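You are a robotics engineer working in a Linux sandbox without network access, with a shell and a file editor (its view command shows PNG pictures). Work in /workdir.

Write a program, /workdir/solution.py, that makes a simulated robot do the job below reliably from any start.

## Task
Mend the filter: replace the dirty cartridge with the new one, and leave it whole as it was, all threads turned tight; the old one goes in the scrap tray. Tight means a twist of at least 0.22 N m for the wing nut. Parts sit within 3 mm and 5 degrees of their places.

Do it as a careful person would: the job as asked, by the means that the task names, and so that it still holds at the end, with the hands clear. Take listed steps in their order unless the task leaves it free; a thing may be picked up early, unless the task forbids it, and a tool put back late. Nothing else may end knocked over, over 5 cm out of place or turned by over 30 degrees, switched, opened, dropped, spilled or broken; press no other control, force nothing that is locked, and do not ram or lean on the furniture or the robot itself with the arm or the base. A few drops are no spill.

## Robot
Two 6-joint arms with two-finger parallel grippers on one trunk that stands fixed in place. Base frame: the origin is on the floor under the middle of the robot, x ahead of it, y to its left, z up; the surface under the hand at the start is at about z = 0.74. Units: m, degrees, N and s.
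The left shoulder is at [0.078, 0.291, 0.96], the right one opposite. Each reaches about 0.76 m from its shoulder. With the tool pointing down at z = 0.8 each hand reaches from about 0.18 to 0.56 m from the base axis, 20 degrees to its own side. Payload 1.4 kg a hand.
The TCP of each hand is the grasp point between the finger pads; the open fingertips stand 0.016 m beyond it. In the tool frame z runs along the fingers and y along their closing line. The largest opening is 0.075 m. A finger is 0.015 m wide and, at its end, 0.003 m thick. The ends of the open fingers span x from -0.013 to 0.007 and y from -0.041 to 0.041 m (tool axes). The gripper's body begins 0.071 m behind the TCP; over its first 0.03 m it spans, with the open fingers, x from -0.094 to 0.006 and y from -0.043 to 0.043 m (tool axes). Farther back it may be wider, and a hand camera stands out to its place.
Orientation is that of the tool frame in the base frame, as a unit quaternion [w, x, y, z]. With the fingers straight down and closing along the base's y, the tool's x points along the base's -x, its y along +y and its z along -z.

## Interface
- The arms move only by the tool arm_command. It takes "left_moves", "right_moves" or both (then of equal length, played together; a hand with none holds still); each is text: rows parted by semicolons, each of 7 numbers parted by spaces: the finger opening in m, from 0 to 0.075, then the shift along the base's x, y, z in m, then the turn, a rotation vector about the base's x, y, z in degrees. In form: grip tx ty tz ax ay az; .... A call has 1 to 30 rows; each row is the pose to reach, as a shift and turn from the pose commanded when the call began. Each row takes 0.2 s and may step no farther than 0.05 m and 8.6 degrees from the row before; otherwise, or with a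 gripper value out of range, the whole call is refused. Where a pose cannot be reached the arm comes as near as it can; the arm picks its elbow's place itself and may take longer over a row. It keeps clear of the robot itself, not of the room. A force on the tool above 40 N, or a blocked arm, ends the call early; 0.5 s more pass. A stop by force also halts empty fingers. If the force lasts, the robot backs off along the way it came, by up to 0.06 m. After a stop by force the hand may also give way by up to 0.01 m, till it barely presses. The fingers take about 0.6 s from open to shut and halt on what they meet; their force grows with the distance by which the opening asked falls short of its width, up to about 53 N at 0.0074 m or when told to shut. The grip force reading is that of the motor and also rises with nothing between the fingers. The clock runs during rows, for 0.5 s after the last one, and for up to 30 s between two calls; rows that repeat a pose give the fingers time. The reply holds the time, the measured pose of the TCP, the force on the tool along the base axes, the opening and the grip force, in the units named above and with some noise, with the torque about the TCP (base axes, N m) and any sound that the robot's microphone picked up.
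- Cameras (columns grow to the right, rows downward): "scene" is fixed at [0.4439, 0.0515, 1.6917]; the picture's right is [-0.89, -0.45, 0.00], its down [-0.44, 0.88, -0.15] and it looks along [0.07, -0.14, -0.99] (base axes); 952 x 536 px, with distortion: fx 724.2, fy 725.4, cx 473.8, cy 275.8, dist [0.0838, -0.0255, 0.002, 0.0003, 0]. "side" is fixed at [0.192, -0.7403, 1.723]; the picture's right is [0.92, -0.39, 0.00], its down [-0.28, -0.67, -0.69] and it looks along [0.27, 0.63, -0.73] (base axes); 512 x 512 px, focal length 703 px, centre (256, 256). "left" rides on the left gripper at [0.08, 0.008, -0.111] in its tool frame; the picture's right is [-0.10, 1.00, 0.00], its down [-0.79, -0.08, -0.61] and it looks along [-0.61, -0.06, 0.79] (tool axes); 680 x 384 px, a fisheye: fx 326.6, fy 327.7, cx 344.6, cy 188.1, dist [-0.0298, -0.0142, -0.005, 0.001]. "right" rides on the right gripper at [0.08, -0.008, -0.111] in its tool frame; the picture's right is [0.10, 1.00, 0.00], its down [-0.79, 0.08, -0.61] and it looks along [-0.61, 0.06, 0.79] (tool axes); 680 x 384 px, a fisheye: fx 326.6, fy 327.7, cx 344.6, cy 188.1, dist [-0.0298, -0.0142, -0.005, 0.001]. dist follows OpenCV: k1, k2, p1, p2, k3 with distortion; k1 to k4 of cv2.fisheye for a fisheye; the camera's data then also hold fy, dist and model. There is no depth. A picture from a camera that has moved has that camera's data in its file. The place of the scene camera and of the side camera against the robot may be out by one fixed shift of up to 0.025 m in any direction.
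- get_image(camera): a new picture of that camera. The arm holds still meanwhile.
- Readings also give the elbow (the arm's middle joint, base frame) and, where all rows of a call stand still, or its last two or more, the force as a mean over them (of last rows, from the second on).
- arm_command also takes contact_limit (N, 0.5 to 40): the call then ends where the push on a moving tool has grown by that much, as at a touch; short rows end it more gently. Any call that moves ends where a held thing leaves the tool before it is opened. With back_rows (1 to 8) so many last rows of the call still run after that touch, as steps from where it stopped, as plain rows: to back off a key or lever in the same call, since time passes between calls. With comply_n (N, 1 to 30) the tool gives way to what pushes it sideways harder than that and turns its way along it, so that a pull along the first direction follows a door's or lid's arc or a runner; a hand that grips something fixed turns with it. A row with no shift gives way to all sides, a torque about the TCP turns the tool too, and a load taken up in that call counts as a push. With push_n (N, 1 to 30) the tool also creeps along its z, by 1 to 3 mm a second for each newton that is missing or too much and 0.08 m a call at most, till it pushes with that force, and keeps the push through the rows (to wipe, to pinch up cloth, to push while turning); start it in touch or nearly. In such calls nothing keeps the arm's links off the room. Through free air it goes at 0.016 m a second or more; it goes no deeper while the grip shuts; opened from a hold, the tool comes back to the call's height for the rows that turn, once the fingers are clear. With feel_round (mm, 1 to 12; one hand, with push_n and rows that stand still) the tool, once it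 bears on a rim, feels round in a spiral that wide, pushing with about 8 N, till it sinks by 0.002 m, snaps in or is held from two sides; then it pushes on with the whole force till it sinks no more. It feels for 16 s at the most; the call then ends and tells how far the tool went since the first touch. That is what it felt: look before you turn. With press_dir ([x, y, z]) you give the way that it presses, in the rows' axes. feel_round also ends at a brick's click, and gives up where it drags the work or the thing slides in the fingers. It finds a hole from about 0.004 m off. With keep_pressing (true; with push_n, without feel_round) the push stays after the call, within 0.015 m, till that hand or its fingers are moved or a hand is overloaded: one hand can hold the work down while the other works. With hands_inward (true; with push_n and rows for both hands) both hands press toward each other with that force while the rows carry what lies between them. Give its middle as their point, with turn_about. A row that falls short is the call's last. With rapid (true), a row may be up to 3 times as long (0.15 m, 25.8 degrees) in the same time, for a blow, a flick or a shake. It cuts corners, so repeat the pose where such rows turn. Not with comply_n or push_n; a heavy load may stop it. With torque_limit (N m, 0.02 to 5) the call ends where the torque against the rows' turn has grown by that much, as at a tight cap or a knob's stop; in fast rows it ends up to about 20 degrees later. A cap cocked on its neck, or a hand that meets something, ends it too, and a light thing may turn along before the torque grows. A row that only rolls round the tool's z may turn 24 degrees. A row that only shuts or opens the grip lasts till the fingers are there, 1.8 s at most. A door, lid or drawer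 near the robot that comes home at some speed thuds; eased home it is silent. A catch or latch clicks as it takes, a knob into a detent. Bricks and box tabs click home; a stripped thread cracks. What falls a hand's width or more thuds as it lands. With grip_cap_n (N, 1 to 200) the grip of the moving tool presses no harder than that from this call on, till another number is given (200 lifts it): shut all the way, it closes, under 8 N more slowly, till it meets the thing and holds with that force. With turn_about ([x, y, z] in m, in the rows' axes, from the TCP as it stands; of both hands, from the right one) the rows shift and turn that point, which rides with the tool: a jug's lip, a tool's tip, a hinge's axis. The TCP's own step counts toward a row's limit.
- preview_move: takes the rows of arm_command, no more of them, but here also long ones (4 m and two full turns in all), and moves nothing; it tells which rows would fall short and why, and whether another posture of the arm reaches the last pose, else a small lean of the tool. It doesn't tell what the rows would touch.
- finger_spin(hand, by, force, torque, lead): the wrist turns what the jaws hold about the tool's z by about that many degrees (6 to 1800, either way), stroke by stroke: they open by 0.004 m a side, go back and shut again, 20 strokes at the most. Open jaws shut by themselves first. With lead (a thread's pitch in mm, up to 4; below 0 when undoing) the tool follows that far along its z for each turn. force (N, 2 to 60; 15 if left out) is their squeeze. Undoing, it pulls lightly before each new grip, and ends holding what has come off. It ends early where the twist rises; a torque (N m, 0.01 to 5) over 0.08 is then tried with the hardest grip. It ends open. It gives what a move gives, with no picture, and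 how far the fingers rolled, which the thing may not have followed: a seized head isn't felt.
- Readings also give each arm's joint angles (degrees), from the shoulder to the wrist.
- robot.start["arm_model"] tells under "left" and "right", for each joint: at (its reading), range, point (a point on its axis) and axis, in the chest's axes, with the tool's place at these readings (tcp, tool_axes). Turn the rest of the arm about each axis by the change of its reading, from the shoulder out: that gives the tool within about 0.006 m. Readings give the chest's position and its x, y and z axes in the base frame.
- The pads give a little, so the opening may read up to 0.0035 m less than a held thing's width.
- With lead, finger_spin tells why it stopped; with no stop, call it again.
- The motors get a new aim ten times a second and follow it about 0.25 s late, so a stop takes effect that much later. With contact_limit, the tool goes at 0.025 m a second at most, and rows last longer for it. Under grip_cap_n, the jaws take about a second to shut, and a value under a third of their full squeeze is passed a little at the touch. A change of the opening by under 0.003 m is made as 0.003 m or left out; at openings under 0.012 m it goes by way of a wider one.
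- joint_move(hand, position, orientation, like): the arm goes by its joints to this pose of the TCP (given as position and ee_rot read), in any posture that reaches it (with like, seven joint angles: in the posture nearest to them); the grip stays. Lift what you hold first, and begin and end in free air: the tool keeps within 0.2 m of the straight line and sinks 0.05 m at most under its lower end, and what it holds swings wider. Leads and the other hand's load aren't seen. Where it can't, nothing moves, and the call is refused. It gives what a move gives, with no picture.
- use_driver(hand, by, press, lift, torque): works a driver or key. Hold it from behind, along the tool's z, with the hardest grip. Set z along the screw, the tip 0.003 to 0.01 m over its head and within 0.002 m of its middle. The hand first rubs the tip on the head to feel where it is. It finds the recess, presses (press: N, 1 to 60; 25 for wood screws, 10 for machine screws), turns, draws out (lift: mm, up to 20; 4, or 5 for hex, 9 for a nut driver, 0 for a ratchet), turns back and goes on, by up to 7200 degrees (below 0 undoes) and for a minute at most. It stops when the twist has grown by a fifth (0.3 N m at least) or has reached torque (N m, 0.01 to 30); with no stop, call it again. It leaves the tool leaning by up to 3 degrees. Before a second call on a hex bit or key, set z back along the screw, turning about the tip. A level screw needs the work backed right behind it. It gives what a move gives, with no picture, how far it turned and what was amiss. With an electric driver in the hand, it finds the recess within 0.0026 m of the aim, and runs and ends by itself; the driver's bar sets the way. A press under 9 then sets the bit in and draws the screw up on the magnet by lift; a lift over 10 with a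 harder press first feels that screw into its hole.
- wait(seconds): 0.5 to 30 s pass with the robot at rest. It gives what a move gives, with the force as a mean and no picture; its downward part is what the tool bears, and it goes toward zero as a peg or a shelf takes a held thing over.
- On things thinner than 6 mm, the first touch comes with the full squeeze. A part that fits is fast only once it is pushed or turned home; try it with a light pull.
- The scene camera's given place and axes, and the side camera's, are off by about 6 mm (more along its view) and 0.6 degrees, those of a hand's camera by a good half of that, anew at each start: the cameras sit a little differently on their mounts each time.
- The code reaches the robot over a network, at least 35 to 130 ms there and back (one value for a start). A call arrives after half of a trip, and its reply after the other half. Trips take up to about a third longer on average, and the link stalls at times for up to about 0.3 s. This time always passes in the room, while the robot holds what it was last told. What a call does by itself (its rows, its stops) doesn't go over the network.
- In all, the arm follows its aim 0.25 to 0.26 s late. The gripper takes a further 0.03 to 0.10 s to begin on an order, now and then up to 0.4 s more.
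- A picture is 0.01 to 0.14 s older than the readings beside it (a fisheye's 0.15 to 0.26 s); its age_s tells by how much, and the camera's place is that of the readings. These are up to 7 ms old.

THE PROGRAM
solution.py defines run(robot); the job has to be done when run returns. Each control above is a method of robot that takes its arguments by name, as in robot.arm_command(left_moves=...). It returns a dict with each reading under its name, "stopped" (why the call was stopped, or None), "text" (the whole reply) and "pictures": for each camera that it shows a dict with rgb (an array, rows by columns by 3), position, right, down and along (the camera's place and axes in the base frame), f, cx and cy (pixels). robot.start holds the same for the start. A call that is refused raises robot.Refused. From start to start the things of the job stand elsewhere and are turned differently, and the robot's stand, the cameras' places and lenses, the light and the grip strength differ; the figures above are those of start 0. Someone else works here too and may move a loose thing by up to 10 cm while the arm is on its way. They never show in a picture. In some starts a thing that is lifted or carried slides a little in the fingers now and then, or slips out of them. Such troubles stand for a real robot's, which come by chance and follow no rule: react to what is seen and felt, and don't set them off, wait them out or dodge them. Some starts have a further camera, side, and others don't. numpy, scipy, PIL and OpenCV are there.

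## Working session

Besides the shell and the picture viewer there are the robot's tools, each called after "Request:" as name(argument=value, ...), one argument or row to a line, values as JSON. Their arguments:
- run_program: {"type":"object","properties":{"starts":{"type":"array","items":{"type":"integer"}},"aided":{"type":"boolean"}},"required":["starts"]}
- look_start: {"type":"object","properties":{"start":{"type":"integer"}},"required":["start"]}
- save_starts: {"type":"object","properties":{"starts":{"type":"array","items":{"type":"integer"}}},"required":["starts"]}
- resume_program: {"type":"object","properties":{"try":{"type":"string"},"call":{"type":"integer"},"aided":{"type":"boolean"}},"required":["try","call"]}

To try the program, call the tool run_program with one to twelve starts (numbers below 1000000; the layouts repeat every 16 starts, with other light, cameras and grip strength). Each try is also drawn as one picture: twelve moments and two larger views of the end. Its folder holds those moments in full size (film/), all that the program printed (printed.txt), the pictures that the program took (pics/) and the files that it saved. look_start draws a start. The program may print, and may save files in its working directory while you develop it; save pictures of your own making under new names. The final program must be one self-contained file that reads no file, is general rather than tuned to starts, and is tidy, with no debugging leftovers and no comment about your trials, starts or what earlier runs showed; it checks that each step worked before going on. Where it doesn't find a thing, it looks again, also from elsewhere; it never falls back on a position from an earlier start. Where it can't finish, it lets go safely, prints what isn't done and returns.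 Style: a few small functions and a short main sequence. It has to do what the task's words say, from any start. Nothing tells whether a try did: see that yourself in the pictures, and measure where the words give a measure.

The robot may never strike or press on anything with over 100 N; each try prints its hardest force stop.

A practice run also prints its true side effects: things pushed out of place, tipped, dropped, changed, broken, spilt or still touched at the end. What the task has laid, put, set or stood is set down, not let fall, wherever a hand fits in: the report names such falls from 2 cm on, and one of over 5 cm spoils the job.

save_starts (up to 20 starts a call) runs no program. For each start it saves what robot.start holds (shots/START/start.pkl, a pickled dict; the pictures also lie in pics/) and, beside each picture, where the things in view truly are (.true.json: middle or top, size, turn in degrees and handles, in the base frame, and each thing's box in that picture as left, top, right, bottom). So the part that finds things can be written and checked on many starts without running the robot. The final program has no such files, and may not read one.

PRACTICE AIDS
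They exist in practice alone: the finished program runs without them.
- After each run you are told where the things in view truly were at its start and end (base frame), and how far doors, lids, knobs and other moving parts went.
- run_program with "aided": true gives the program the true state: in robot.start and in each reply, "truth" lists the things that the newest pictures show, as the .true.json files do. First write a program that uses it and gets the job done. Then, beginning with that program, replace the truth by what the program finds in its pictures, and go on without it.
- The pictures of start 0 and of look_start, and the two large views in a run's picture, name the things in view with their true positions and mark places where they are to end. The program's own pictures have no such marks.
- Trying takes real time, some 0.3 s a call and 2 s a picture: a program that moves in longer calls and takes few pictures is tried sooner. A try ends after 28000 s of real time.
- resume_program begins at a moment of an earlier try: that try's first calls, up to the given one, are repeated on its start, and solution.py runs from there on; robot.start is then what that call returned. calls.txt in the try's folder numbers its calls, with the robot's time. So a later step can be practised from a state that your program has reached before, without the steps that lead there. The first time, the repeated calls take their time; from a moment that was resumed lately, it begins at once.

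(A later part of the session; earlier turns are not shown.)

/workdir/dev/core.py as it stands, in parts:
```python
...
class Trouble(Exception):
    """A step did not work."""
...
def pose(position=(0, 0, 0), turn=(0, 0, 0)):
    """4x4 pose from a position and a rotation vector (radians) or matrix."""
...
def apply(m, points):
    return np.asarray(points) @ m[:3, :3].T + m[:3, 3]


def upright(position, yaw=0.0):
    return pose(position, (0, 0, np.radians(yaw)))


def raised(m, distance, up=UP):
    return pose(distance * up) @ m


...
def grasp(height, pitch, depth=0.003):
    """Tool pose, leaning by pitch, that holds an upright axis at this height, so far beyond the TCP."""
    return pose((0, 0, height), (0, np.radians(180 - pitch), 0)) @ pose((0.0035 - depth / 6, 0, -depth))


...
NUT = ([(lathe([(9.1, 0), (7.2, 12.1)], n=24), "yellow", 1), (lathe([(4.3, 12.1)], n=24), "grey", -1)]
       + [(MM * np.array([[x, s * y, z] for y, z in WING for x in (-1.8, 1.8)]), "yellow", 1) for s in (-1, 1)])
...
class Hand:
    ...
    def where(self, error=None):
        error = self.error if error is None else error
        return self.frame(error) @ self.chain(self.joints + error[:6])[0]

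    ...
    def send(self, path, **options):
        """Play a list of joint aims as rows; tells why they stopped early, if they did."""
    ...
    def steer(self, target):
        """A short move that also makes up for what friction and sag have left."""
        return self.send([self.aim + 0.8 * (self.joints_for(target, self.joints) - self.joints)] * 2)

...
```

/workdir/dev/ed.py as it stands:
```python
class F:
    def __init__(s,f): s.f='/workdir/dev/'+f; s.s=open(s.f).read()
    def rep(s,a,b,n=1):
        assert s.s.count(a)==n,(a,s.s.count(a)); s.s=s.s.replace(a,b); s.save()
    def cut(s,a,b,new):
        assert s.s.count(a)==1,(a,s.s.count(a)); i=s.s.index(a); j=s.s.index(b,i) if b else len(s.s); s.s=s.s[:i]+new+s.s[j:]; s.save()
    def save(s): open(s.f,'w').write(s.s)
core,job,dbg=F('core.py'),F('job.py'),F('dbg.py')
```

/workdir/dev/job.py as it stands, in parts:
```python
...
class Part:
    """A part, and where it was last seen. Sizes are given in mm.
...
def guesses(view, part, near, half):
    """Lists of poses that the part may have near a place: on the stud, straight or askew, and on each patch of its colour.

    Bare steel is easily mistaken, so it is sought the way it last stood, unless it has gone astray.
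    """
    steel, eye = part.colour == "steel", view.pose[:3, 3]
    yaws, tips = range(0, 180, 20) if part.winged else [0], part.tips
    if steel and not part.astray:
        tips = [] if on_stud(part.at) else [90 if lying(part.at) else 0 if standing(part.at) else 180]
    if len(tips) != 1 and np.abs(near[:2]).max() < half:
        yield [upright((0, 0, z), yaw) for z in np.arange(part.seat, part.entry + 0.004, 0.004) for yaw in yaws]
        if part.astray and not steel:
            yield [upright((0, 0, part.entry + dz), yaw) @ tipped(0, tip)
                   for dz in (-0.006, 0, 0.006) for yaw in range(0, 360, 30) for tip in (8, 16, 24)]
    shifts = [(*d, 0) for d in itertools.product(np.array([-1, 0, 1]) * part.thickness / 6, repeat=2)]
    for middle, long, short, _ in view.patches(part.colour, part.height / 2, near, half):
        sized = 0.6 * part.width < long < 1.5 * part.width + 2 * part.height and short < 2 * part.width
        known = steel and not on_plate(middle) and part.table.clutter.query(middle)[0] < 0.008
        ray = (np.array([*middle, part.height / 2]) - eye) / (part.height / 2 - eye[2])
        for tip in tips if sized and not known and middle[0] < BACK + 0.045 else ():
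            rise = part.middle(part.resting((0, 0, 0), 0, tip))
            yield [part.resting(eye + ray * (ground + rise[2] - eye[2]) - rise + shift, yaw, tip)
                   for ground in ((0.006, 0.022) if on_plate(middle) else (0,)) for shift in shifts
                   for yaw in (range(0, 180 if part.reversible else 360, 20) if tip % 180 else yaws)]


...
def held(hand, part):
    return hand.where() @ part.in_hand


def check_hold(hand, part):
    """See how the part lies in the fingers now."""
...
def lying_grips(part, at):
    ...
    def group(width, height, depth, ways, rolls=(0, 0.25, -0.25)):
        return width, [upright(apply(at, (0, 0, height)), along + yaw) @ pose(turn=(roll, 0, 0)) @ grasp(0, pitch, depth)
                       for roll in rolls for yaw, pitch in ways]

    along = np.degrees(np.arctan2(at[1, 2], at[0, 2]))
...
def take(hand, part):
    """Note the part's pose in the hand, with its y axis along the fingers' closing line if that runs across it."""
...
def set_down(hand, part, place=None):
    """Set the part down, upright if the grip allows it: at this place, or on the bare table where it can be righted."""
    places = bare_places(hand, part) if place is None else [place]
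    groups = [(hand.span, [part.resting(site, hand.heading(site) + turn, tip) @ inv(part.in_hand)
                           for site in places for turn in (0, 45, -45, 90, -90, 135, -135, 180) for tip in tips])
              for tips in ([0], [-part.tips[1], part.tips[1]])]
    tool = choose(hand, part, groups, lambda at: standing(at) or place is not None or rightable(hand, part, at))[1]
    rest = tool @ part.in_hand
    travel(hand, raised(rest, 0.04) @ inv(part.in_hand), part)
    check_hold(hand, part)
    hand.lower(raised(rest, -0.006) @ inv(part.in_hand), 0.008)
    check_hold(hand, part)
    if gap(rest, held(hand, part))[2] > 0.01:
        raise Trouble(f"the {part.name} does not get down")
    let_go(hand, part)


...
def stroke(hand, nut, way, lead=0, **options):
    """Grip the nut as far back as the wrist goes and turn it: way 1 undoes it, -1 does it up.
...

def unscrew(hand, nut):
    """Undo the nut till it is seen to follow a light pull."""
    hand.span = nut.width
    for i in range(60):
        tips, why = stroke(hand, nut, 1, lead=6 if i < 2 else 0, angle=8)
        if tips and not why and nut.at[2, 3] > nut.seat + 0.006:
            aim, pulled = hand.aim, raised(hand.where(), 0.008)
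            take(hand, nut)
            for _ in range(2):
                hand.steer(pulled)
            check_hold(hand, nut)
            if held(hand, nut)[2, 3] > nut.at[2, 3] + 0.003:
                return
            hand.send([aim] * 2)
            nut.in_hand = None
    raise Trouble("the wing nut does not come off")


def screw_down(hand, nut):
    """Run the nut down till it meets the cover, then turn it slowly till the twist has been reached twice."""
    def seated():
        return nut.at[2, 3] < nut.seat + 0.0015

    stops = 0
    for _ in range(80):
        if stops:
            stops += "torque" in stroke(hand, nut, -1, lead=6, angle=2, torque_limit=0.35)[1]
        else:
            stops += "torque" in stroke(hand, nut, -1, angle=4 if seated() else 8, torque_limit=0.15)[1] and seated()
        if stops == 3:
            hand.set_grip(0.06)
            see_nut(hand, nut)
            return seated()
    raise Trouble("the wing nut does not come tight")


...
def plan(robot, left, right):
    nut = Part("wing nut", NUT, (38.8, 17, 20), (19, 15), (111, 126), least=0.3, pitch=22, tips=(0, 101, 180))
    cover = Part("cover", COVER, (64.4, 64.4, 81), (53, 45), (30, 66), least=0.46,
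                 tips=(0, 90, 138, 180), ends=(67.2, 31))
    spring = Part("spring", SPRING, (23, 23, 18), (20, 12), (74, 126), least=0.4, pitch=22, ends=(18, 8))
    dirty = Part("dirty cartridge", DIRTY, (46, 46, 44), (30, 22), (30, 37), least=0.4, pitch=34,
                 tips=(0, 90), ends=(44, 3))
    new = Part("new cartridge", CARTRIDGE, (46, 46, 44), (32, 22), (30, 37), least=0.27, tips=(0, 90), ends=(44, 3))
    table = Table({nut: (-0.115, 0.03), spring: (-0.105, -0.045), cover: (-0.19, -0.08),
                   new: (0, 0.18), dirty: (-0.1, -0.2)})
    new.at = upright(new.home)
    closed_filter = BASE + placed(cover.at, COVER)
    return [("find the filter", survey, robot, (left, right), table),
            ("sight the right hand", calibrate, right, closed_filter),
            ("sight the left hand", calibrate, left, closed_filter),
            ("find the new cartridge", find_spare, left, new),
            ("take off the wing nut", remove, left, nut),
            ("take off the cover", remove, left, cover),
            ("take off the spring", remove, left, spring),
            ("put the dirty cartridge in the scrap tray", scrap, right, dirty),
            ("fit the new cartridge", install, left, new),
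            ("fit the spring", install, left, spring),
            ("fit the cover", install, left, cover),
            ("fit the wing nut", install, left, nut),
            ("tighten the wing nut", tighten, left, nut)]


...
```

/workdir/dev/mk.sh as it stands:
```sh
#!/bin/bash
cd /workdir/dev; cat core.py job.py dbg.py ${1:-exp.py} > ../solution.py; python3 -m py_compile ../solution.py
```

```bash
cd /workdir/runs; awk '/^STEP 4/,/^STEP 5/' 022_start74/log.txt | cut -c1-230 | tail -40 | head -30; echo; for d in 02[0-2]_start*; do echo -n "$d: "; awk '/^STEP 4/,/^STEP 5/' $d/log.txt | grep " hold wing" | head -3 | sed -E 's/.*hold wing nut \[ *([-0-9. ]+)\].*true \[([^]]*)\].*F\[([^]]*)\].*/\1 | \2 | \3/' | awk -F'|' '{split($1,a," "); split($2,b,","); split($3,c," "); printf "est %s true %s yaw %s F %s ;  ", a[3], b[3]-10, b[4], c[3]}'; echo; done
```

```text
  [346] spot wing nut None share [0.03, 0.0] marks 0.43 true [37.0, -44.0, 17.0, 69.0, 77] UNSURE
  [348] spot wing nut None share [0.07, 0.0] marks 0.58 true [37.0, -44.0, 17.0, 69.0, 77] UNSURE
  [351] spot wing nut [ 47.3 -40.6  16.2] yaw -84 tilt 122.0 share [0.42] marks 0.27 true [37.0, -44.0, 17.0, 69.0, 77] err [ 9.2 -5.  -6.1] 
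Trying again: the left hand has no room for the wing nut.
  [353] spot wing nut None share [0.03, 0.0] marks 0.44 true [37.0, -44.0, 17.0, 69.0, 77] UNSURE
  [356] spot wing nut None share [0.06, 0.0] marks 0.57 true [37.0, -44.0, 17.0, 69.0, 77] UNSURE
  [359] spot wing nut [ 47.9 -40.6  16.2] yaw -84 tilt 122.7 share [0.38, 0.32, 0.26, 0.17] marks 0.27 true [37.0, -44.0, 17.0, 69.0, 77] err [ 9.7 -4.9 -6.3] 
Trying again: the left hand has no room for the wing nut.
  [362] spot wing nut None share [0.03, 0.0] marks 0.45 true [37.0, -44.0, 17.0, 69.0, 77] UNSURE
  [365] spot wing nut None share [0.08, 0.0] marks 0.59 true [37.0, -44.0, 17.0, 69.0, 77] UNSURE
  [368] spot wing nut [ 47.9 -40.3  15.8] yaw -85 tilt 121.4 share [0.42] marks 0.27 true [37.0, -44.0, 17.0, 69.0, 77] err [ 9.6 -4.7 -6.5] 
Trying again: the left hand has no room for the wing nut.
  [371] spot wing nut None share [0.03, 0.0] marks 0.43 true [37.0, -44.0, 17.0, 69.0, 77] UNSURE
  [374] spot wing nut None share [0.07, 0.0] marks 0.59 true [37.0, -44.0, 17.0, 69.0, 77] UNSURE
  [377] spot wing nut [ 48.4 -40.6  16. ] yaw -85 tilt 123.4 share [0.38, 0.36, 0.28, 0.18] marks 0.27 true [37.0, -44.0, 17.0, 69.0, 77] err [ 9.9 -4.8 -6.5] 
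Trying again: the left hand has no room for the wing nut.
Trying the other hand: the wing nut did not get to its place.
  [382] spot wing nut [ 51.  -47.5  15. ] yaw 156 tilt 100.5 share [0.35, 0.28, 0.24, 0.21] marks 0.49 true [37.0, -44.0, 17.0, 69.0, 77] err [ 5.2  1.  -3.9] 
Trying again: the right hand has no room for the wing nut.
  [384] spot wing nut [ 50.2 -47.6  12.8] yaw 154 tilt 94.8 share [0.33, 0.32, 0.28, 0.26] marks 0.50 true [37.0, -44.0, 17.0, 69.0, 77] err [ 4.5  1.2 -5. ] 
Trying again: the right hand has no room for the wing nut.
  [385] spot wing nut [ 51.3 -47.   12. ] yaw 155 tilt 95.5 share [0.35, 0.34, 0.25, 0.23] marks 0.49 true [37.0, -44.0, 17.0, 69.0, 77] err [ 5.5  1.6 -5.9] 
Trying again: the right hand has no room for the wing nut.
  [386] spot wing nut [ 50.7 -47.2  11.1] yaw 154 tilt 92.1 share [0.38, 0.34, 0.25, 0.25] marks 0.50 true [37.0, -44.0, 17.0, 69.0, 77] err [ 4.8  1.4 -6.2] 
Trying again: the right hand has no room for the wing nut.
  [388] spot wing nut [ 50.8 -46.4  10.2] yaw 154 tilt 87.4 share [0.37, 0.31, 0.26, 0.24] marks 0.50 true [37.0, -44.0, 17.0, 69.0, 77] err [ 4.7  1.8 -6.4] 
Trying again: the right hand has no room for the wing nut.
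  [389] spot wing nut [ 51.9 -45.4   9. ] yaw 156 tilt 86.2 share [0.37, 0.36, 0.28, 0.24] marks 0.51 true [37.0, -44.0, 17.0, 69.0, 77] err [ 5.6  2.3 -7.4] 
Trying again: the right hand has no room for the wing nut.
  [390] spot wing nut [ 52.6 -44.    7.1] yaw 157 tilt 81.2 share [0.42] marks 0.51 true [37.0, -44.0, 17.0, 69.0, 77] err [ 6.2  3.  -8.3] 

020_start52: est 117.2 true 118 yaw  128.0 F -0.9 ;  est 123.5 true 124 yaw  -52.0 F 0.1 ;  est 144.9 true 146 yaw  -52.0 F -1.4 ;  
020_start53: est 116.8 true 118 yaw  127.0 F -1.2 ;  est 121.7 true 123 yaw  -53.0 F -1. ;  est 142.7 true 145 yaw  -53.0 F -0.4 ;  
020_start54: est 116.9 true 118 yaw  130.0 F -0.2 ;  est 124. true 125 yaw  -49.0 F -1.4 ;  est 143.7 true 145 yaw  -49.0 F 1.1 ;  
020_start55: est 116.9 true 118 yaw  129.0 F -2.9 ;  est 122.4 true 124 yaw  -50.0 F -1.5 ;  est 147.5 true 149 yaw  -50.0 F -2.9 ;  
020_start56: est 117.1 true 118 yaw  128.0 F -1.6 ;  est 121.1 true 122 yaw  -52.0 F -1.1 ;  est 143.4 true 145 yaw  -52.0 F -1.5 ;  
020_start57: est 116.5 true 118 yaw  128.0 F -4.4 ;  est 124.4 true 126 yaw  -52.0 F -0.9 ;  est 146.9 true 149 yaw  -52.0 F 1.5 ;  
020_start58: est 116.4 true 118 yaw  129.0 F 0.5 ;  est 121.5 true 123 yaw  -50.0 F 1. ;  est 141.8 true 146 yaw  -50.0 F -1.1 ;  
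020_start59: est 116.6 true 118 yaw  129.0 F -4.5 ;  est 122.5 true 122 yaw  -51.0 F 1.4 ;  est 146.8 true 148 yaw  -51.0 F -1. ;  
020_start60: est 117.1 true 118 yaw  128.0 F -2.2 ;  est 124.8 true 126 yaw  -51.0 F -0.2 ;  est 146. true 148 yaw  -51.0 F -1.3 ;  
020_start61: est 116.4 true 118 yaw  129.0 F -1.4 ;  est 124. true 127 yaw  -51.0 F -2.3 ;  est 144.5 true 147 yaw  -51.0 F -2.4 ;  
020_start62: est 116.1 true 118 yaw  129.0 F -3.4 ;  est 122.8 true 125 yaw  -51.0 F -0.4 ;  est 142.6 true 147 yaw  -51.0 F -4.1 ;  
020_start63: est 116.9 true 118 yaw  129.0 F -0.5 ;  est 122.3 true 124 yaw  -51.0 F 1.5 ;  est 145.2 true 147 yaw  -51.0 F -0.1 ;  
021_start43: est 122.7 true 124 yaw  -51.0 F 0. ;  est 145.5 true 147 yaw  -51.0 F -2.1 ;  est 44.3 true 45 yaw  -125.0 F 1.5 ;  
021_start50: est 117.2 true 118 yaw  128.0 F -2.4 ;  est 122.8 true 124 yaw  -51.0 F -0.3 ;  est 149.5 true 151 yaw  -51.0 F -1.6 ;  
021_start56: est 117.4 true 118 yaw  129.0 F -1.3 ;  est 124.3 true 125 yaw  -51.0 F -1.7 ;  est 146.3 true 148 yaw  -51.0 F -2. ;  
021_start57: est 116.8 true 118 yaw  128.0 F -3.4 ;  est 122.4 true 124 yaw  -51.0 F -1.1 ;  est 145.7 true 147 yaw  -51.0 F -0.4 ;  
021_start58: est 116.7 true 118 yaw  129.0 F -4.6 ;  est 121.4 true 123 yaw  -51.0 F -0.5 ;  est 148.1 true 145 yaw  -51.0 F 1. ;  
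021_start60: est 117.1 true 118 yaw  129.0 F 0.6 ;  est 126.8 true 128 yaw  -51.0 F -0.4 ;  est 136.2 true 138 yaw  -51.0 F -1.4 ;  
021_start62: est 116.4 true 118 yaw  128.0 F -0.4 ;  est 124.3 true 126 yaw  -51.0 F 0.5 ;  est 144.3 true 147 yaw  -51.0 F -1.9 ;  
021_start63: est 116.9 true 118 yaw  129.0 F -4.3 ;  est 124.9 true 127 yaw  -51.0 F -0.9 ;  est 147.1 true 149 yaw  -51.0 F 0.7 ;  
021_start64: est 119. true 118 yaw  130.0 F -2.7 ;  est 122.9 true 123 yaw  -50.0 F 0.4 ;  est 147.7 true 146 yaw  -50.0 F -1.7 ;  
021_start65: est 116.4 true 118 yaw  128.0 F -2.5 ;  est 122.5 true 125 yaw  -52.0 F -1.2 ;  est 147. true 149 yaw  -51.0 F 2. ;  
021_start66: est 116.8 true 118 yaw  129.0 F -5.5 ;  est 122.4 true 124 yaw  -50.0 F -1.1 ;  est 143.1 true 145 yaw  -50.0 F -1.9 ;  
021_start67: est 117.3 true 118 yaw  133.0 F -2. ;  est 125.4 true 127 yaw  -47.0 F -1.1 ;  est 144.9 true 146 yaw  -46.0 F -1.9 ;  
022_start64: est 117.3 true 118 yaw  127.0 F -3.9 ;  est 122.3 true 124 yaw  -52.0 F -0.8 ;  est 140.4 true 142 yaw  -52.0 F -1.8 ;  
022_start68: est 116.9 true 118 yaw  128.0 F -1.6 ;  est 123.5 true 125 yaw  -52.0 F -2.1 ;  est 148.1 true 150 yaw  -52.0 F -1.3 ;  
022_start69: est 117. true 118 yaw  128.0 F -2.4 ;  est 125.9 true 127 yaw  -52.0 F -2.2 ;  est 147.2 true 149 yaw  -52.0 F 0. ;  
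022_start70: est 117.2 true 118 yaw  130.0 F -3.9 ;  est 121.1 true 122 yaw  -50.0 F -1.9 ;  est 143.8 true 145 yaw  -49.0 F -0.9 ;  
022_start71: est 117.2 true 118 yaw  129.0 F -3.1 ;  est 124.5 true 125 yaw  -51.0 F -1.3 ;  est 151.5 true 151 yaw  -51.0 F 1.4 ;  
022_start72: est 116.9 true 118 yaw  128.0 F -0.7 ;  est 123.7 true 125 yaw  -51.0 F -0.4 ;  est 143.4 true 145 yaw  -51.0 F 0.9 ;  
022_start73: est 116.9 true 118 yaw  129.0 F -3. ;  est 121.2 true 123 yaw  -52.0 F -2.8 ;  est 143.6 true 145 yaw  -52.0 F 0.9 ;  
022_start74: est 120.2 true 122 yaw  -50.0 F -1.2 ;  
022_start75: est 117.1 true 118 yaw  129.0 F -0.5 ;  est 125.7 true 127 yaw  -50.0 F -0.9 ;  est 149.6 true 151 yaw  -50.0 F -0.9 ;  
022_start76: est 116.9 true 118 yaw  128.0 F -2. ;  est 122.3 true 124 yaw  -52.0 F 0.8 ;  est 150.2 true 152 yaw  -52.0 F -1. ;  
```

```bash
cd /workdir/dev; cp core.py core_v7.py; cp job.py job_v7.py; cat > /tmp/e8.py <<'EOF'
exec(open('/workdir/dev/ed.py').read())
job.cut('def unscrew(hand, nut):','def screw_down','''def follows_pull(hand, nut):
    """Whether the gripped nut is seen to rise with a light pull, and to go on rising with a second one."""
    aim, pulled = hand.aim, raised(hand.where(), 0.01)
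    take(hand, nut)
    for rise in (0.0013, 0.004):
        hand.steer(pulled)
        hand.steer(pulled)
        check_hold(hand, nut)
        if held(hand, nut)[2, 3] < nut.at[2, 3] + rise:
            hand.send([aim] * 2)
            nut.in_hand = None
            return False
    return True


def unscrew(hand, nut):
    """Undo the nut till it is free of the thread."""
    hand.span = nut.width
    for i in range(60):
        tips, why = stroke(hand, nut, 1, lead=6 if i < 2 else 0, angle=8)
        if tips and not why and nut.at[2, 3] > nut.seat + 0.006 and follows_pull(hand, nut):
            return
    raise Trouble("the wing nut does not come off")


''')
job.rep('''    """Lists of poses that the part may have near a place: on the stud, straight or askew, and on each patch of its colour.
''','''    """Lists of poses that the part may have near a place: on the stud, even askew, and on each patch of its colour.
''')
job.rep('''        return width, [upright(apply(at, (0, 0, height)), along + yaw) @ pose(turn=(roll, 0, 0)) @ grasp(0, pitch, depth)
                       for roll in rolls for yaw, pitch in ways]
''','''        point = apply(at, (0, 0, height))
        return width, [upright(point, along + yaw) @ pose(turn=(roll, 0, 0)) @ grasp(0, pitch, depth)
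                       for roll in rolls for yaw, pitch in ways]
''')
job.rep('''    """Set the part down, upright if the grip allows it: at this place, or on the bare table where it can be righted."""''',
'''    """Set the part down, upright if the grip allows: at this place, or on the bare table where it can be righted."""''')
job.rep('''    nut = Part("wing nut", NUT, (38.8, 17, 20), (19, 15), (111, 126), least=0.3, pitch=22, tips=(0, 101, 180))''','''    nut = Part("wing nut", NUT, (38.8, 17, 20), (19, 15), (111, 126), least=0.3, pitch=22, tips=(0, 101, 180))''')
EOF
python3 /tmp/e8.py; awk 'length>120{print FILENAME": "FNR": "length}' core.py job.py; echo > exp_none.py; ./mk.sh exp_none.py; grep -c . ../solution.py; awk '/^STEP 4/,/^STEP 5/' /workdir/runs/022_start74/log.txt | cut -c1-230 | grep -n -B12 -A12 " hold wing" | head -60
```

```text
1159
9-     stroke 1 lead 0 False missed open 60.5 F[ 2.2 -0.3  0. ] Tz 0.07
10-  [84] nut wing nut [  0.    0.  111.4] yaw 132 tilt 0.0 share [0.42] marks 0.25 true [0.0, -0.0, 122.0, -139.0, 0] err [ 0.   0.  -0.6] 
11-  [97] nut wing nut [  0.    0.  111.7] yaw 131 tilt 0.0 share [0.44] marks 0.27 true [0.0, -0.0, 123.0, 40.0, 0] err [ 0.   0.  -1.3] 
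12-  [110] nut wing nut [  0.    0.  112.5] yaw 130 tilt 0.0 share [0.41] marks 0.26 true [0.0, -0.0, 123.0, -142.0, 0] err [ 0.   0.  -0.5] 
13-  [123] nut wing nut [  0.   0. 113.] yaw 130 tilt 0.0 share [0.44] marks 0.26 true [0.0, -0.0, 124.0, 39.0, 0] err [ 0.  0. -1.] 
14-  [137] nut wing nut [  0.    0.  113.8] yaw 130 tilt 0.0 share [0.46] marks 0.26 true [0.0, -0.0, 125.0, -142.0, 0] err [ 0.   0.  -1.2] 
15-  [151] nut wing nut [  0.    0.  114.4] yaw 131 tilt 0.0 share [0.49] marks 0.26 true [0.0, -0.0, 125.0, 40.0, 0] err [ 0.   0.  -0.6] 
16-  [164] nut wing nut [  0.    0.  115.1] yaw 129 tilt 0.0 share [0.48] marks 0.27 true [0.0, -0.0, 126.0, -142.0, 0] err [ 0.   0.  -0.9] 
17-  [177] nut wing nut [  0.    0.  115.8] yaw 131 tilt 0.0 share [0.5] marks 0.26 true [0.0, -0.0, 126.0, 40.0, 0] err [ 0.   0.  -0.2] 
18-  [190] nut wing nut [  0.    0.  116.4] yaw 131 tilt 0.0 share [0.52] marks 0.26 true [0.0, -0.0, 127.0, -141.0, 0] err [ 0.   0.  -0.6] 
19-  [204] nut wing nut [  0.   0. 117.] yaw 131 tilt 0.0 share [0.53] marks 0.26 true [0.0, -0.0, 128.0, 40.0, 0] err [ 0.  0. -1.] 
20-  [217] nut wing nut [  0.    0.  117.7] yaw 131 tilt 0.0 share [0.52] marks 0.26 true [0.0, -0.0, 128.0, -141.0, 0] err [ 0.   0.  -0.3] 
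21:  [225] hold wing nut [  1.3  -0.5 120.2] yaw 42 tilt 0.6 share [0.58, 0.58] marks 0.27 true [0.0, 1.0, 132.0, -50.0, 1] err [ 1.3 -1.6 -1.8] moved [-2.   2.7 -0.4 -1.1 -0.4 -0.7] open 38.9 F[ 1.  -0.8 -1.2] Tz -0.01
22-     # 232 arm_command ['stopped in row 12 (left hand): the held thing left the tool; the commanded pose is now the measured one']
23-     stroke 1 lead 0 False stopped in row 12 (left hand): the held thing left the tool; open 0.0 F[ 8.6 -5.9  4. ] Tz 0.01
24-  [235] nut wing nut [  0.    0.  117.7] yaw 39 tilt 0.0 share [0.37] marks 0.28 true [0.0, -0.0, 129.0, -52.0, 0] err [ 0.   0.  -1.3] 
25-     # 241 arm_command ['stopped in row 13 (left hand): the held thing left the tool; the commanded pose is now the measured one']
26-     stroke 1 lead 0 False stopped in row 13 (left hand): the held thing left the tool; open 0.0 F[-3.9  2.9  0.8] Tz -0.04
27-  [248] nut wing nut [  0.    0.  117.9] yaw 42 tilt 0.0 share [0.41] marks 0.25 true [0.0, -0.0, 129.0, -48.0, 0] err [ 0.   0.  -1.1] 
28-     # 254 arm_command ['stopped in row 9 (left hand): the held thing left the tool; the commanded pose is now the measured one']
29-     stroke 1 lead 0 False stopped in row 9 (left hand): the held thing left the tool;  open 0.0 F[-0.7  0.5 -0.5] Tz 0.02
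30-  [261] nut wing nut [  0.    0.  118.5] yaw 38 tilt 0.0 share [0.4] marks 0.21 true [0.0, -0.0, 128.0, -53.0, 0] err [0.  0.  0.5] 
31-  [268] nut wing nut [  0.    0.  117.7] yaw 38 tilt 0.0 share [0.42] marks 0.24 true [0.0, -0.0, 129.0, -52.0, 0] err [ 0.   0.  -1.3] 
32-     stroke 1 lead 0 False missed open 59.8 F[-1.3 -1.7  0.8] Tz -0.03
33-     # 273 arm_command ['stopped in row 13 (left hand): the held thing left the tool; the commanded pose is now the measured one']
```

Request:
run_program(
  starts=[74,77,78,79,80,81,82,83,84,85,86,87],
  aided=true,
)

```text
start 74: the program ran to its end; ended at 1493 s after 1012 calls; force stops 0; side effects: none; picture: runs/023_start74/film.png
truly, at the start (base frame, m): new cartridge middle [0.521, 0.294, 0.762], turned -125.0 degrees; finned filter cover middle [0.5, 0.05, 0.81], turned -90.0 degrees; wing nut middle [0.5, 0.05, 0.861], turned -90.0 degrees; scrap top [0.55, -0.18, 0.744], turned -90.0 degrees; scrap tray middle [0.55, -0.18, 0.756], turned -90.0 degrees; front sprocket middle [0.28, 0.17, 0.748], turned -78.0 degrees; smallest silver gear middle [0.34, 0.29, 0.749], turned -94.0 degrees
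truly, at the end (base frame, m): new cartridge middle [0.5, 0.05, 0.792], turned -153.0 degrees; finned filter cover middle [0.5, 0.05, 0.81], turned -85.0 degrees; wing nut middle [0.5, 0.05, 0.861], turned -90.0 degrees; dirty cartridge middle [0.551, -0.178, 0.766], turned -114.0 degrees; scrap top [0.55, -0.18, 0.744], turned -90.0 degrees; smallest silver gear middle [0.34, 0.29, 0.749], turned -94.0 degrees; front sprocket middle [0.28, 0.17, 0.748], turned -78.0 degrees; scrap tray middle [0.55, -0.18, 0.756], turned -90.0 degrees
0 notes; last: [] END 1012 t 875

start 77: the program ran to its end; ended at 1497 s after 1023 calls; force stops 0; side effects: none; picture: runs/023_start77/film.png
truly, at the start (base frame, m): new cartridge middle [0.492, 0.25, 0.762], turned -61.0 degrees; finned filter cover middle [0.5, 0.05, 0.81], turned -90.0 degrees; wing nut middle [0.5, 0.05, 0.861], turned -90.0 degrees; scrap top [0.55, -0.18, 0.744], turned -90.0 degrees; front sprocket middle [0.28, 0.17, 0.748], turned -78.0 degrees; smallest silver gear middle [0.34, 0.29, 0.749], turned -94.0 degrees; scrap tray middle [0.55, -0.18, 0.756], turned -90.0 degrees
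truly, at the end (base frame, m): new cartridge middle [0.5, 0.05, 0.792], turned -84.0 degrees; finned filter cover middle [0.5, 0.05, 0.81], turned -91.0 degrees; wing nut middle [0.5, 0.05, 0.861], turned -91.0 degrees; dirty cartridge middle [0.551, -0.176, 0.766], turned -114.0 degrees; scrap top [0.55, -0.18, 0.744], turned -90.0 degrees; smallest silver gear middle [0.34, 0.29, 0.749], turned -94.0 degrees; front sprocket middle [0.28, 0.17, 0.748], turned -78.0 degrees; scrap tray middle [0.55, -0.18, 0.756], turned -90.0 degrees
0 notes; last: [] END 1023 t 901

start 78: the program ran to its end; ended at 1478 s after 1018 calls; force stops 0; side effects: none; picture: runs/023_start78/film.png
truly, at the start (base frame, m): new cartridge middle [0.525, 0.199, 0.762], turned -98.0 degrees; finned filter cover middle [0.5, 0.05, 0.81], turned -90.0 degrees; wing nut middle [0.5, 0.05, 0.861], turned -90.0 degrees; scrap top [0.55, -0.18, 0.744], turned -90.0 degrees; scrap tray middle [0.55, -0.18, 0.756], turned -90.0 degrees; front sprocket middle [0.28, 0.17, 0.748], turned -78.0 degrees; smallest silver gear middle [0.34, 0.29, 0.749], turned -94.0 degrees
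truly, at the end (base frame, m): new cartridge middle [0.5, 0.05, 0.792], turned -115.0 degrees; finned filter cover middle [0.5, 0.05, 0.81], turned -91.0 degrees; wing nut middle [0.5, 0.05, 0.861], turned -90.0 degrees; dirty cartridge middle [0.552, -0.177, 0.766], turned -114.0 degrees; scrap top [0.55, -0.18, 0.744], turned -90.0 degrees; smallest silver gear middle [0.34, 0.29, 0.749], turned -94.0 degrees; front sprocket middle [0.28, 0.17, 0.748], turned -78.0 degrees; scrap tray middle [0.55, -0.18, 0.756], turned -90.0 degrees
0 notes; last: [] END 1018 t 879

start 79: the program ran to its end; ended at 1503 s after 1033 calls; force stops 0; side effects: none; picture: runs/023_start79/film.png
truly, at the start (base frame, m): new cartridge middle [0.448, 0.283, 0.762], turned -55.0 degrees; finned filter cover middle [0.5, 0.05, 0.81], turned -90.0 degrees; wing nut middle [0.5, 0.05, 0.861], turned -90.0 degrees; scrap top [0.55, -0.18, 0.744], turned -90.0 degrees; scrap tray middle [0.55, -0.18, 0.756], turned -90.0 degrees; front sprocket middle [0.28, 0.17, 0.748], turned -78.0 degrees; smallest silver gear middle [0.34, 0.29, 0.749], turned -94.0 degrees
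truly, at the end (base frame, m): new cartridge middle [0.5, 0.05, 0.792], turned -82.0 degrees; finned filter cover middle [0.5, 0.05, 0.81], turned -60.0 degrees; wing nut middle [0.5, 0.05, 0.861], turned -90.0 degrees; dirty cartridge middle [0.552, -0.177, 0.766], turned -113.0 degrees; scrap top [0.55, -0.18, 0.744], turned -90.0 degrees; smallest silver gear middle [0.34, 0.29, 0.749], turned -94.0 degrees; front sprocket middle [0.28, 0.17, 0.748], turned -78.0 degrees; scrap tray middle [0.55, -0.18, 0.756], turned -90.0 degrees
1 notes; last: ['the cover is no longer where it was.'] END 1033 t 890

start 80: the program ran to its end; ended at 1461 s after 1038 calls; force stops 0; side effects: none; picture: runs/023_start80/film.png
truly, at the start (base frame, m): new cartridge middle [0.562, 0.168, 0.762], turned -121.0 degrees; finned filter cover middle [0.5, 0.05, 0.81], turned -90.0 degrees; wing nut middle [0.5, 0.05, 0.861], turned -90.0 degrees; scrap top [0.55, -0.18, 0.744], turned -90.0 degrees; front sprocket middle [0.28, 0.17, 0.748], turned -78.0 degrees; smallest silver gear middle [0.34, 0.29, 0.749], turned -94.0 degrees; scrap tray middle [0.55, -0.18, 0.756], turned -90.0 degrees
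truly, at the end (base frame, m): new cartridge middle [0.5, 0.05, 0.792], turned -167.0 degrees; finned filter cover middle [0.5, 0.05, 0.81], turned -89.0 degrees; wing nut middle [0.5, 0.05, 0.861], turned -92.0 degrees; dirty cartridge middle [0.553, -0.176, 0.766], turned -114.0 degrees; scrap top [0.55, -0.18, 0.744], turned -90.0 degrees; smallest silver gear middle [0.34, 0.29, 0.749], turned -94.0 degrees; front sprocket middle [0.28, 0.17, 0.748], turned -78.0 degrees; scrap tray middle [0.55, -0.18, 0.756], turned -90.0 degrees
0 notes; last: [] END 1038 t 900

start 81: the program ran to its end; ended at 1439 s after 1015 calls; force stops 0; side effects: none; picture: runs/023_start81/film.png
truly, at the start (base frame, m): new cartridge middle [0.54, 0.221, 0.762], turned -79.0 degrees; finned filter cover middle [0.5, 0.05, 0.81], turned -90.0 degrees; wing nut middle [0.5, 0.05, 0.861], turned -90.0 degrees; scrap top [0.55, -0.18, 0.744], turned -90.0 degrees; front sprocket middle [0.28, 0.17, 0.748], turned -78.0 degrees; smallest silver gear middle [0.34, 0.29, 0.749], turned -94.0 degrees; scrap tray middle [0.55, -0.18, 0.756], turned -90.0 degrees
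truly, at the end (base frame, m): new cartridge middle [0.5, 0.05, 0.792], turned -99.0 degrees; finned filter cover middle [0.501, 0.05, 0.81], turned -91.0 degrees; wing nut middle [0.5, 0.05, 0.861], turned -92.0 degrees; dirty cartridge middle [0.554, -0.178, 0.766], turned -114.0 degrees; scrap top [0.55, -0.18, 0.744], turned -90.0 degrees; smallest silver gear middle [0.34, 0.29, 0.749], turned -94.0 degrees; front sprocket middle [0.28, 0.17, 0.748], turned -78.0 degrees; scrap tray middle [0.55, -0.18, 0.756], turned -90.0 degrees
0 notes; last: [] END 1015 t 853

start 82: the program ran to its end; ended at 1518 s after 1004 calls; force stops 0; side effects: none; picture: runs/023_start82/film.png
truly, at the start (base frame, m): new cartridge middle [0.437, 0.225, 0.762], turned -118.0 degrees; finned filter cover middle [0.5, 0.05, 0.81], turned -90.0 degrees; wing nut middle [0.5, 0.05, 0.861], turned -90.0 degrees; scrap top [0.55, -0.18, 0.744], turned -90.0 degrees; front sprocket middle [0.28, 0.17, 0.748], turned -78.0 degrees; smallest silver gear middle [0.34, 0.29, 0.749], turned -94.0 degrees; scrap tray middle [0.55, -0.18, 0.756], turned -90.0 degrees
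truly, at the end (base frame, m): new cartridge middle [0.5, 0.05, 0.792], turned -135.0 degrees; finned filter cover middle [0.5, 0.05, 0.81], turned -93.0 degrees; wing nut middle [0.5, 0.05, 0.861], turned -94.0 degrees; dirty cartridge middle [0.552, -0.176, 0.766], turned -113.0 degrees; scrap top [0.55, -0.18, 0.744], turned -90.0 degrees; smallest silver gear middle [0.34, 0.29, 0.749], turned -94.0 degrees; front sprocket middle [0.28, 0.17, 0.748], turned -78.0 degrees; scrap tray middle [0.55, -0.18, 0.756], turned -90.0 degrees
0 notes; last: [] END 1004 t 904

start 83: the program ran to its end; ended at 1414 s after 1030 calls; force stops 0; side effects: none; picture: runs/023_start83/film.png
truly, at the start (base frame, m): new cartridge middle [0.408, 0.222, 0.762], turned -56.0 degrees; finned filter cover middle [0.5, 0.1, 0.81], turned -90.0 degrees; wing nut middle [0.5, 0.1, 0.861], turned -90.0 degrees; scrap top [0.55, -0.13, 0.744], turned -90.0 degrees; front sprocket middle [0.28, 0.22, 0.748], turned -78.0 degrees; smallest silver gear middle [0.34, 0.34, 0.749], turned -94.0 degrees; scrap tray middle [0.55, -0.13, 0.756], turned -90.0 degrees
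truly, at the end (base frame, m): new cartridge middle [0.5, 0.1, 0.792], turned -68.0 degrees; finned filter cover middle [0.5, 0.1, 0.81], turned -91.0 degrees; wing nut middle [0.5, 0.1, 0.861], turned -86.0 degrees; dirty cartridge middle [0.553, -0.126, 0.766], turned -111.0 degrees; scrap top [0.55, -0.13, 0.744], turned -90.0 degrees; smallest silver gear middle [0.34, 0.34, 0.749], turned -94.0 degrees; front sprocket middle [0.28, 0.22, 0.748], turned -78.0 degrees; scrap tray middle [0.55, -0.13, 0.756], turned -90.0 degrees
0 notes; last: [] END 1030 t 860

start 84: the program ran to its end; ended at 1512 s after 1006 calls; force stops 0; side effects: none; picture: runs/023_start84/film.png
truly, at the start (base frame, m): new cartridge middle [0.549, 0.234, 0.762], turned -82.0 degrees; finned filter cover middle [0.5, 0.05, 0.81], turned -90.0 degrees; wing nut middle [0.5, 0.05, 0.861], turned -90.0 degrees; scrap top [0.55, -0.18, 0.744], turned -90.0 degrees; front sprocket middle [0.28, 0.17, 0.748], turned -78.0 degrees; smallest silver gear middle [0.34, 0.29, 0.749], turned -94.0 degrees; scrap tray middle [0.55, -0.18, 0.756], turned -90.0 degrees
truly, at the end (base frame, m): new cartridge middle [0.5, 0.05, 0.792], turned -105.0 degrees; finned filter cover middle [0.501, 0.05, 0.81], turned -90.0 degrees; wing nut middle [0.5, 0.05, 0.861], turned -94.0 degrees; dirty cartridge middle [0.554, -0.178, 0.766], turned -114.0 degrees; scrap top [0.55, -0.18, 0.744], turned -90.0 degrees; smallest silver gear middle [0.34, 0.29, 0.749], turned -94.0 degrees; front sprocket middle [0.28, 0.17, 0.748], turned -78.0 degrees; scrap tray middle [0.55, -0.18, 0.756], turned -90.0 degrees
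0 notes; last: [] END 1006 t 885

start 85: the program ran to its end; ended at 1423 s after 1002 calls; force stops 0; side effects: none; picture: runs/023_start85/film.png
truly, at the start (base frame, m): new cartridge middle [0.454, 0.205, 0.762], turned -119.0 degrees; finned filter cover middle [0.5, 0.05, 0.81], turned -90.0 degrees; wing nut middle [0.5, 0.05, 0.861], turned -90.0 degrees; scrap top [0.55, -0.18, 0.744], turned -90.0 degrees; scrap tray middle [0.55, -0.18, 0.756], turned -90.0 degrees; front sprocket middle [0.28, 0.17, 0.748], turned -78.0 degrees; smallest silver gear middle [0.34, 0.29, 0.749], turned -94.0 degrees
truly, at the end (base frame, m): new cartridge middle [0.5, 0.05, 0.792], turned -135.0 degrees; finned filter cover middle [0.5, 0.05, 0.81], turned -87.0 degrees; wing nut middle [0.5, 0.05, 0.861], turned -95.0 degrees; dirty cartridge middle [0.556, -0.178, 0.766], turned -115.0 degrees; scrap top [0.55, -0.18, 0.744], turned -90.0 degrees; smallest silver gear middle [0.34, 0.29, 0.749], turned -94.0 degrees; front sprocket middle [0.28, 0.17, 0.748], turned -78.0 degrees; scrap tray middle [0.55, -0.18, 0.756], turned -90.0 degrees
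0 notes; last: [] END 1002 t 874

start 86: the program ran to its end; ended at 1476 s after 1026 calls; force stops 0; side effects: none; picture: runs/023_start86/film.png
truly, at the start (base frame, m): new cartridge middle [0.488, 0.235, 0.762], turned -104.0 degrees; finned filter cover middle [0.5, 0.05, 0.81], turned -90.0 degrees; wing nut middle [0.5, 0.05, 0.861], turned -90.0 degrees; scrap top [0.55, -0.18, 0.744], turned -90.0 degrees; front sprocket middle [0.28, 0.17, 0.748], turned -78.0 degrees; smallest silver gear middle [0.34, 0.29, 0.749], turned -94.0 degrees; scrap tray middle [0.55, -0.18, 0.756], turned -90.0 degrees
truly, at the end (base frame, m): new cartridge middle [0.5, 0.05, 0.792], turned -126.0 degrees; finned filter cover middle [0.5, 0.05, 0.81], turned -90.0 degrees; wing nut middle [0.5, 0.05, 0.861], turned -91.0 degrees; dirty cartridge middle [0.553, -0.177, 0.766], turned -115.0 degrees; scrap top [0.55, -0.18, 0.744], turned -90.0 degrees; smallest silver gear middle [0.34, 0.29, 0.749], turned -94.0 degrees; front sprocket middle [0.28, 0.17, 0.748], turned -78.0 degrees; scrap tray middle [0.55, -0.18, 0.756], turned -90.0 degrees
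0 notes; last: [] END 1026 t 861

start 87: the program ran to its end; ended at 1497 s after 1025 calls; force stops 0; side effects: none; picture: runs/023_start87/film.png
truly, at the start (base frame, m): new cartridge middle [0.532, 0.247, 0.762], turned -103.0 degrees; finned filter cover middle [0.5, 0.05, 0.81], turned -90.0 degrees; wing nut middle [0.5, 0.05, 0.861], turned -90.0 degrees; scrap top [0.55, -0.18, 0.744], turned -90.0 degrees; front sprocket middle [0.28, 0.17, 0.748], turned -78.0 degrees; smallest silver gear middle [0.34, 0.29, 0.749], turned -94.0 degrees; scrap tray middle [0.55, -0.18, 0.756], turned -90.0 degrees
truly, at the end (base frame, m): new cartridge middle [0.5, 0.05, 0.792], turned -126.0 degrees; finned filter cover middle [0.501, 0.05, 0.81], turned -90.0 degrees; wing nut middle [0.5, 0.05, 0.861], turned -92.0 degrees; dirty cartridge middle [0.553, -0.177, 0.766], turned -114.0 degrees; scrap top [0.55, -0.18, 0.744], turned -90.0 degrees; smallest silver gear middle [0.34, 0.29, 0.749], turned -94.0 degrees; front sprocket middle [0.28, 0.17, 0.748], turned -78.0 degrees; scrap tray middle [0.55, -0.18, 0.756], turned -90.0 degrees
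0 notes; last: [] END 1025 t 887
```

```bash
cd /workdir; awk '/^STEP 12/,/^END/' runs/023_start83/log.txt | cut -c1-200 | tail -25
```

```text
STEP 12 tighten the wing nut call 845 t 666
  [847] spot wing nut [ -0.1  -0.3 117.4] yaw -85 tilt 1.3 share [0.48] marks 0.38 true [0.0, 0.0, 128.0, -174.0, 0] err [ 0.  -0.1 -0.6] 
  [856] nut wing nut [  0.    0.  117.4] yaw -3 tilt 0.0 share [0.58] marks 0.41 true [0.0, 0.0, 128.0, 88.0, 0] err [ 0.   0.  -0.6] 
  [871] nut wing nut [  0.    0.  116.8] yaw -3 tilt 0.0 share [0.58] marks 0.41 true [0.0, 0.0, 127.0, -92.0, 0] err [ 0.   0.  -0.2] 
  [885] nut wing nut [  0.    0.  116.3] yaw 177 tilt 0.0 share [0.56] marks 0.42 true [0.0, 0.0, 127.0, 88.0, 0] err [ 0.   0.  -0.7] 
  [899] nut wing nut [  0.    0.  115.6] yaw 177 tilt 0.0 share [0.55] marks 0.43 true [0.0, 0.0, 126.0, -92.0, 0] err [ 0.   0.  -0.4] 
  [912] nut wing nut [  0.   0. 115.] yaw -3 tilt 0.0 share [0.55] marks 0.42 true [0.0, 0.0, 125.0, 88.0, 0] err [0. 0. 0.] 
  [924] nut wing nut [  0.    0.  114.2] yaw -3 tilt 0.0 share [0.51] marks 0.42 true [0.0, 0.0, 125.0, -92.0, 0] err [ 0.   0.  -0.8] 
  [938] nut wing nut [  0.    0.  113.7] yaw 176 tilt 0.0 share [0.49] marks 0.42 true [0.0, 0.0, 124.0, 87.0, 0] err [ 0.   0.  -0.3] 
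  [951] nut wing nut [  0.    0.  113.1] yaw -3 tilt 0.0 share [0.49] marks 0.42 true [0.0, 0.0, 123.0, -93.0, 0] err [0.  0.  0.1] 
  [964] nut wing nut [  0.    0.  112.5] yaw 177 tilt 0.0 share [0.47] marks 0.41 true [0.0, 0.0, 123.0, 87.0, 0] err [ 0.   0.  -0.5] 
  [977] nut wing nut [  0.    0.  111.9] yaw 176 tilt 0.0 share [0.47] marks 0.42 true [0.0, 0.0, 122.0, -93.0, 0] err [ 0.   0.  -0.1] 
  [990] nut wing nut [  0.    0.  111.4] yaw 178 tilt 0.0 share [0.45] marks 0.41 true [0.0, 0.0, 122.0, 89.0, 0] err [ 0.   0.  -0.6] 
  [1004] nut wing nut [  0.    0.  110.7] yaw 19 tilt 0.0 share [0.45] marks 0.42 true [0.0, 0.0, 121.0, -70.0, 0] err [ 0.   0.  -0.3] 
     # 1010 arm_command ['stopped in row 3 (left hand): the torque grew by the amount asked; the commanded pose is now the measured one']
     stroke -1 lead 0 True stopped in row 3 (left hand): the torque grew by the amount  open 38.7 F[-3.2  3.5 -0.1] Tz -0.15
  [1013] nut wing nut [  0.    0.  110.8] yaw 15 tilt 0.0 share [0.41] marks 0.41 true [0.0, 0.0, 121.0, -75.0, 0] err [ 0.   0.  -0.2] 
     # 1017 arm_command ['stopped in row 8 (left hand): the torque grew by the amount asked; the commanded pose is now the measured one']
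     stroke -1 lead 6 True stopped in row 8 (left hand): the torque grew by the amount  open 38.5 F[-1.   1.   0.8] Tz -0.05
  [1020] nut wing nut [  0.    0.  110.7] yaw 5 tilt 0.0 share [0.44] marks 0.44 true [0.0, 0.0, 121.0, -85.0, 0] err [ 0.   0.  -0.3] 
     # 1023 arm_command ['stopped in row 3 (left hand): the torque grew by the amount asked; the commanded pose is now the measured one']
     stroke -1 lead 6 True stopped in row 3 (left hand): the torque grew by the amount  open 38.2 F[-3.   1.4  0.1] Tz -0.06
  [1025] nut wing nut [  0.    0.  110.9] yaw 4 tilt 0.0 share [0.42] marks 0.43 true [0.0, 0.0, 121.0, -86.0, 0] err [ 0.   0.  -0.1] 
trail [[-3.8, -2.1, 0.0, 1.9, 5.1], [-3.3, -1.7, 0.0, 2.5, 3.5], [-6.3, -3.7, 0.2, 3.3, 6.9]]
END 1030 t 860
```

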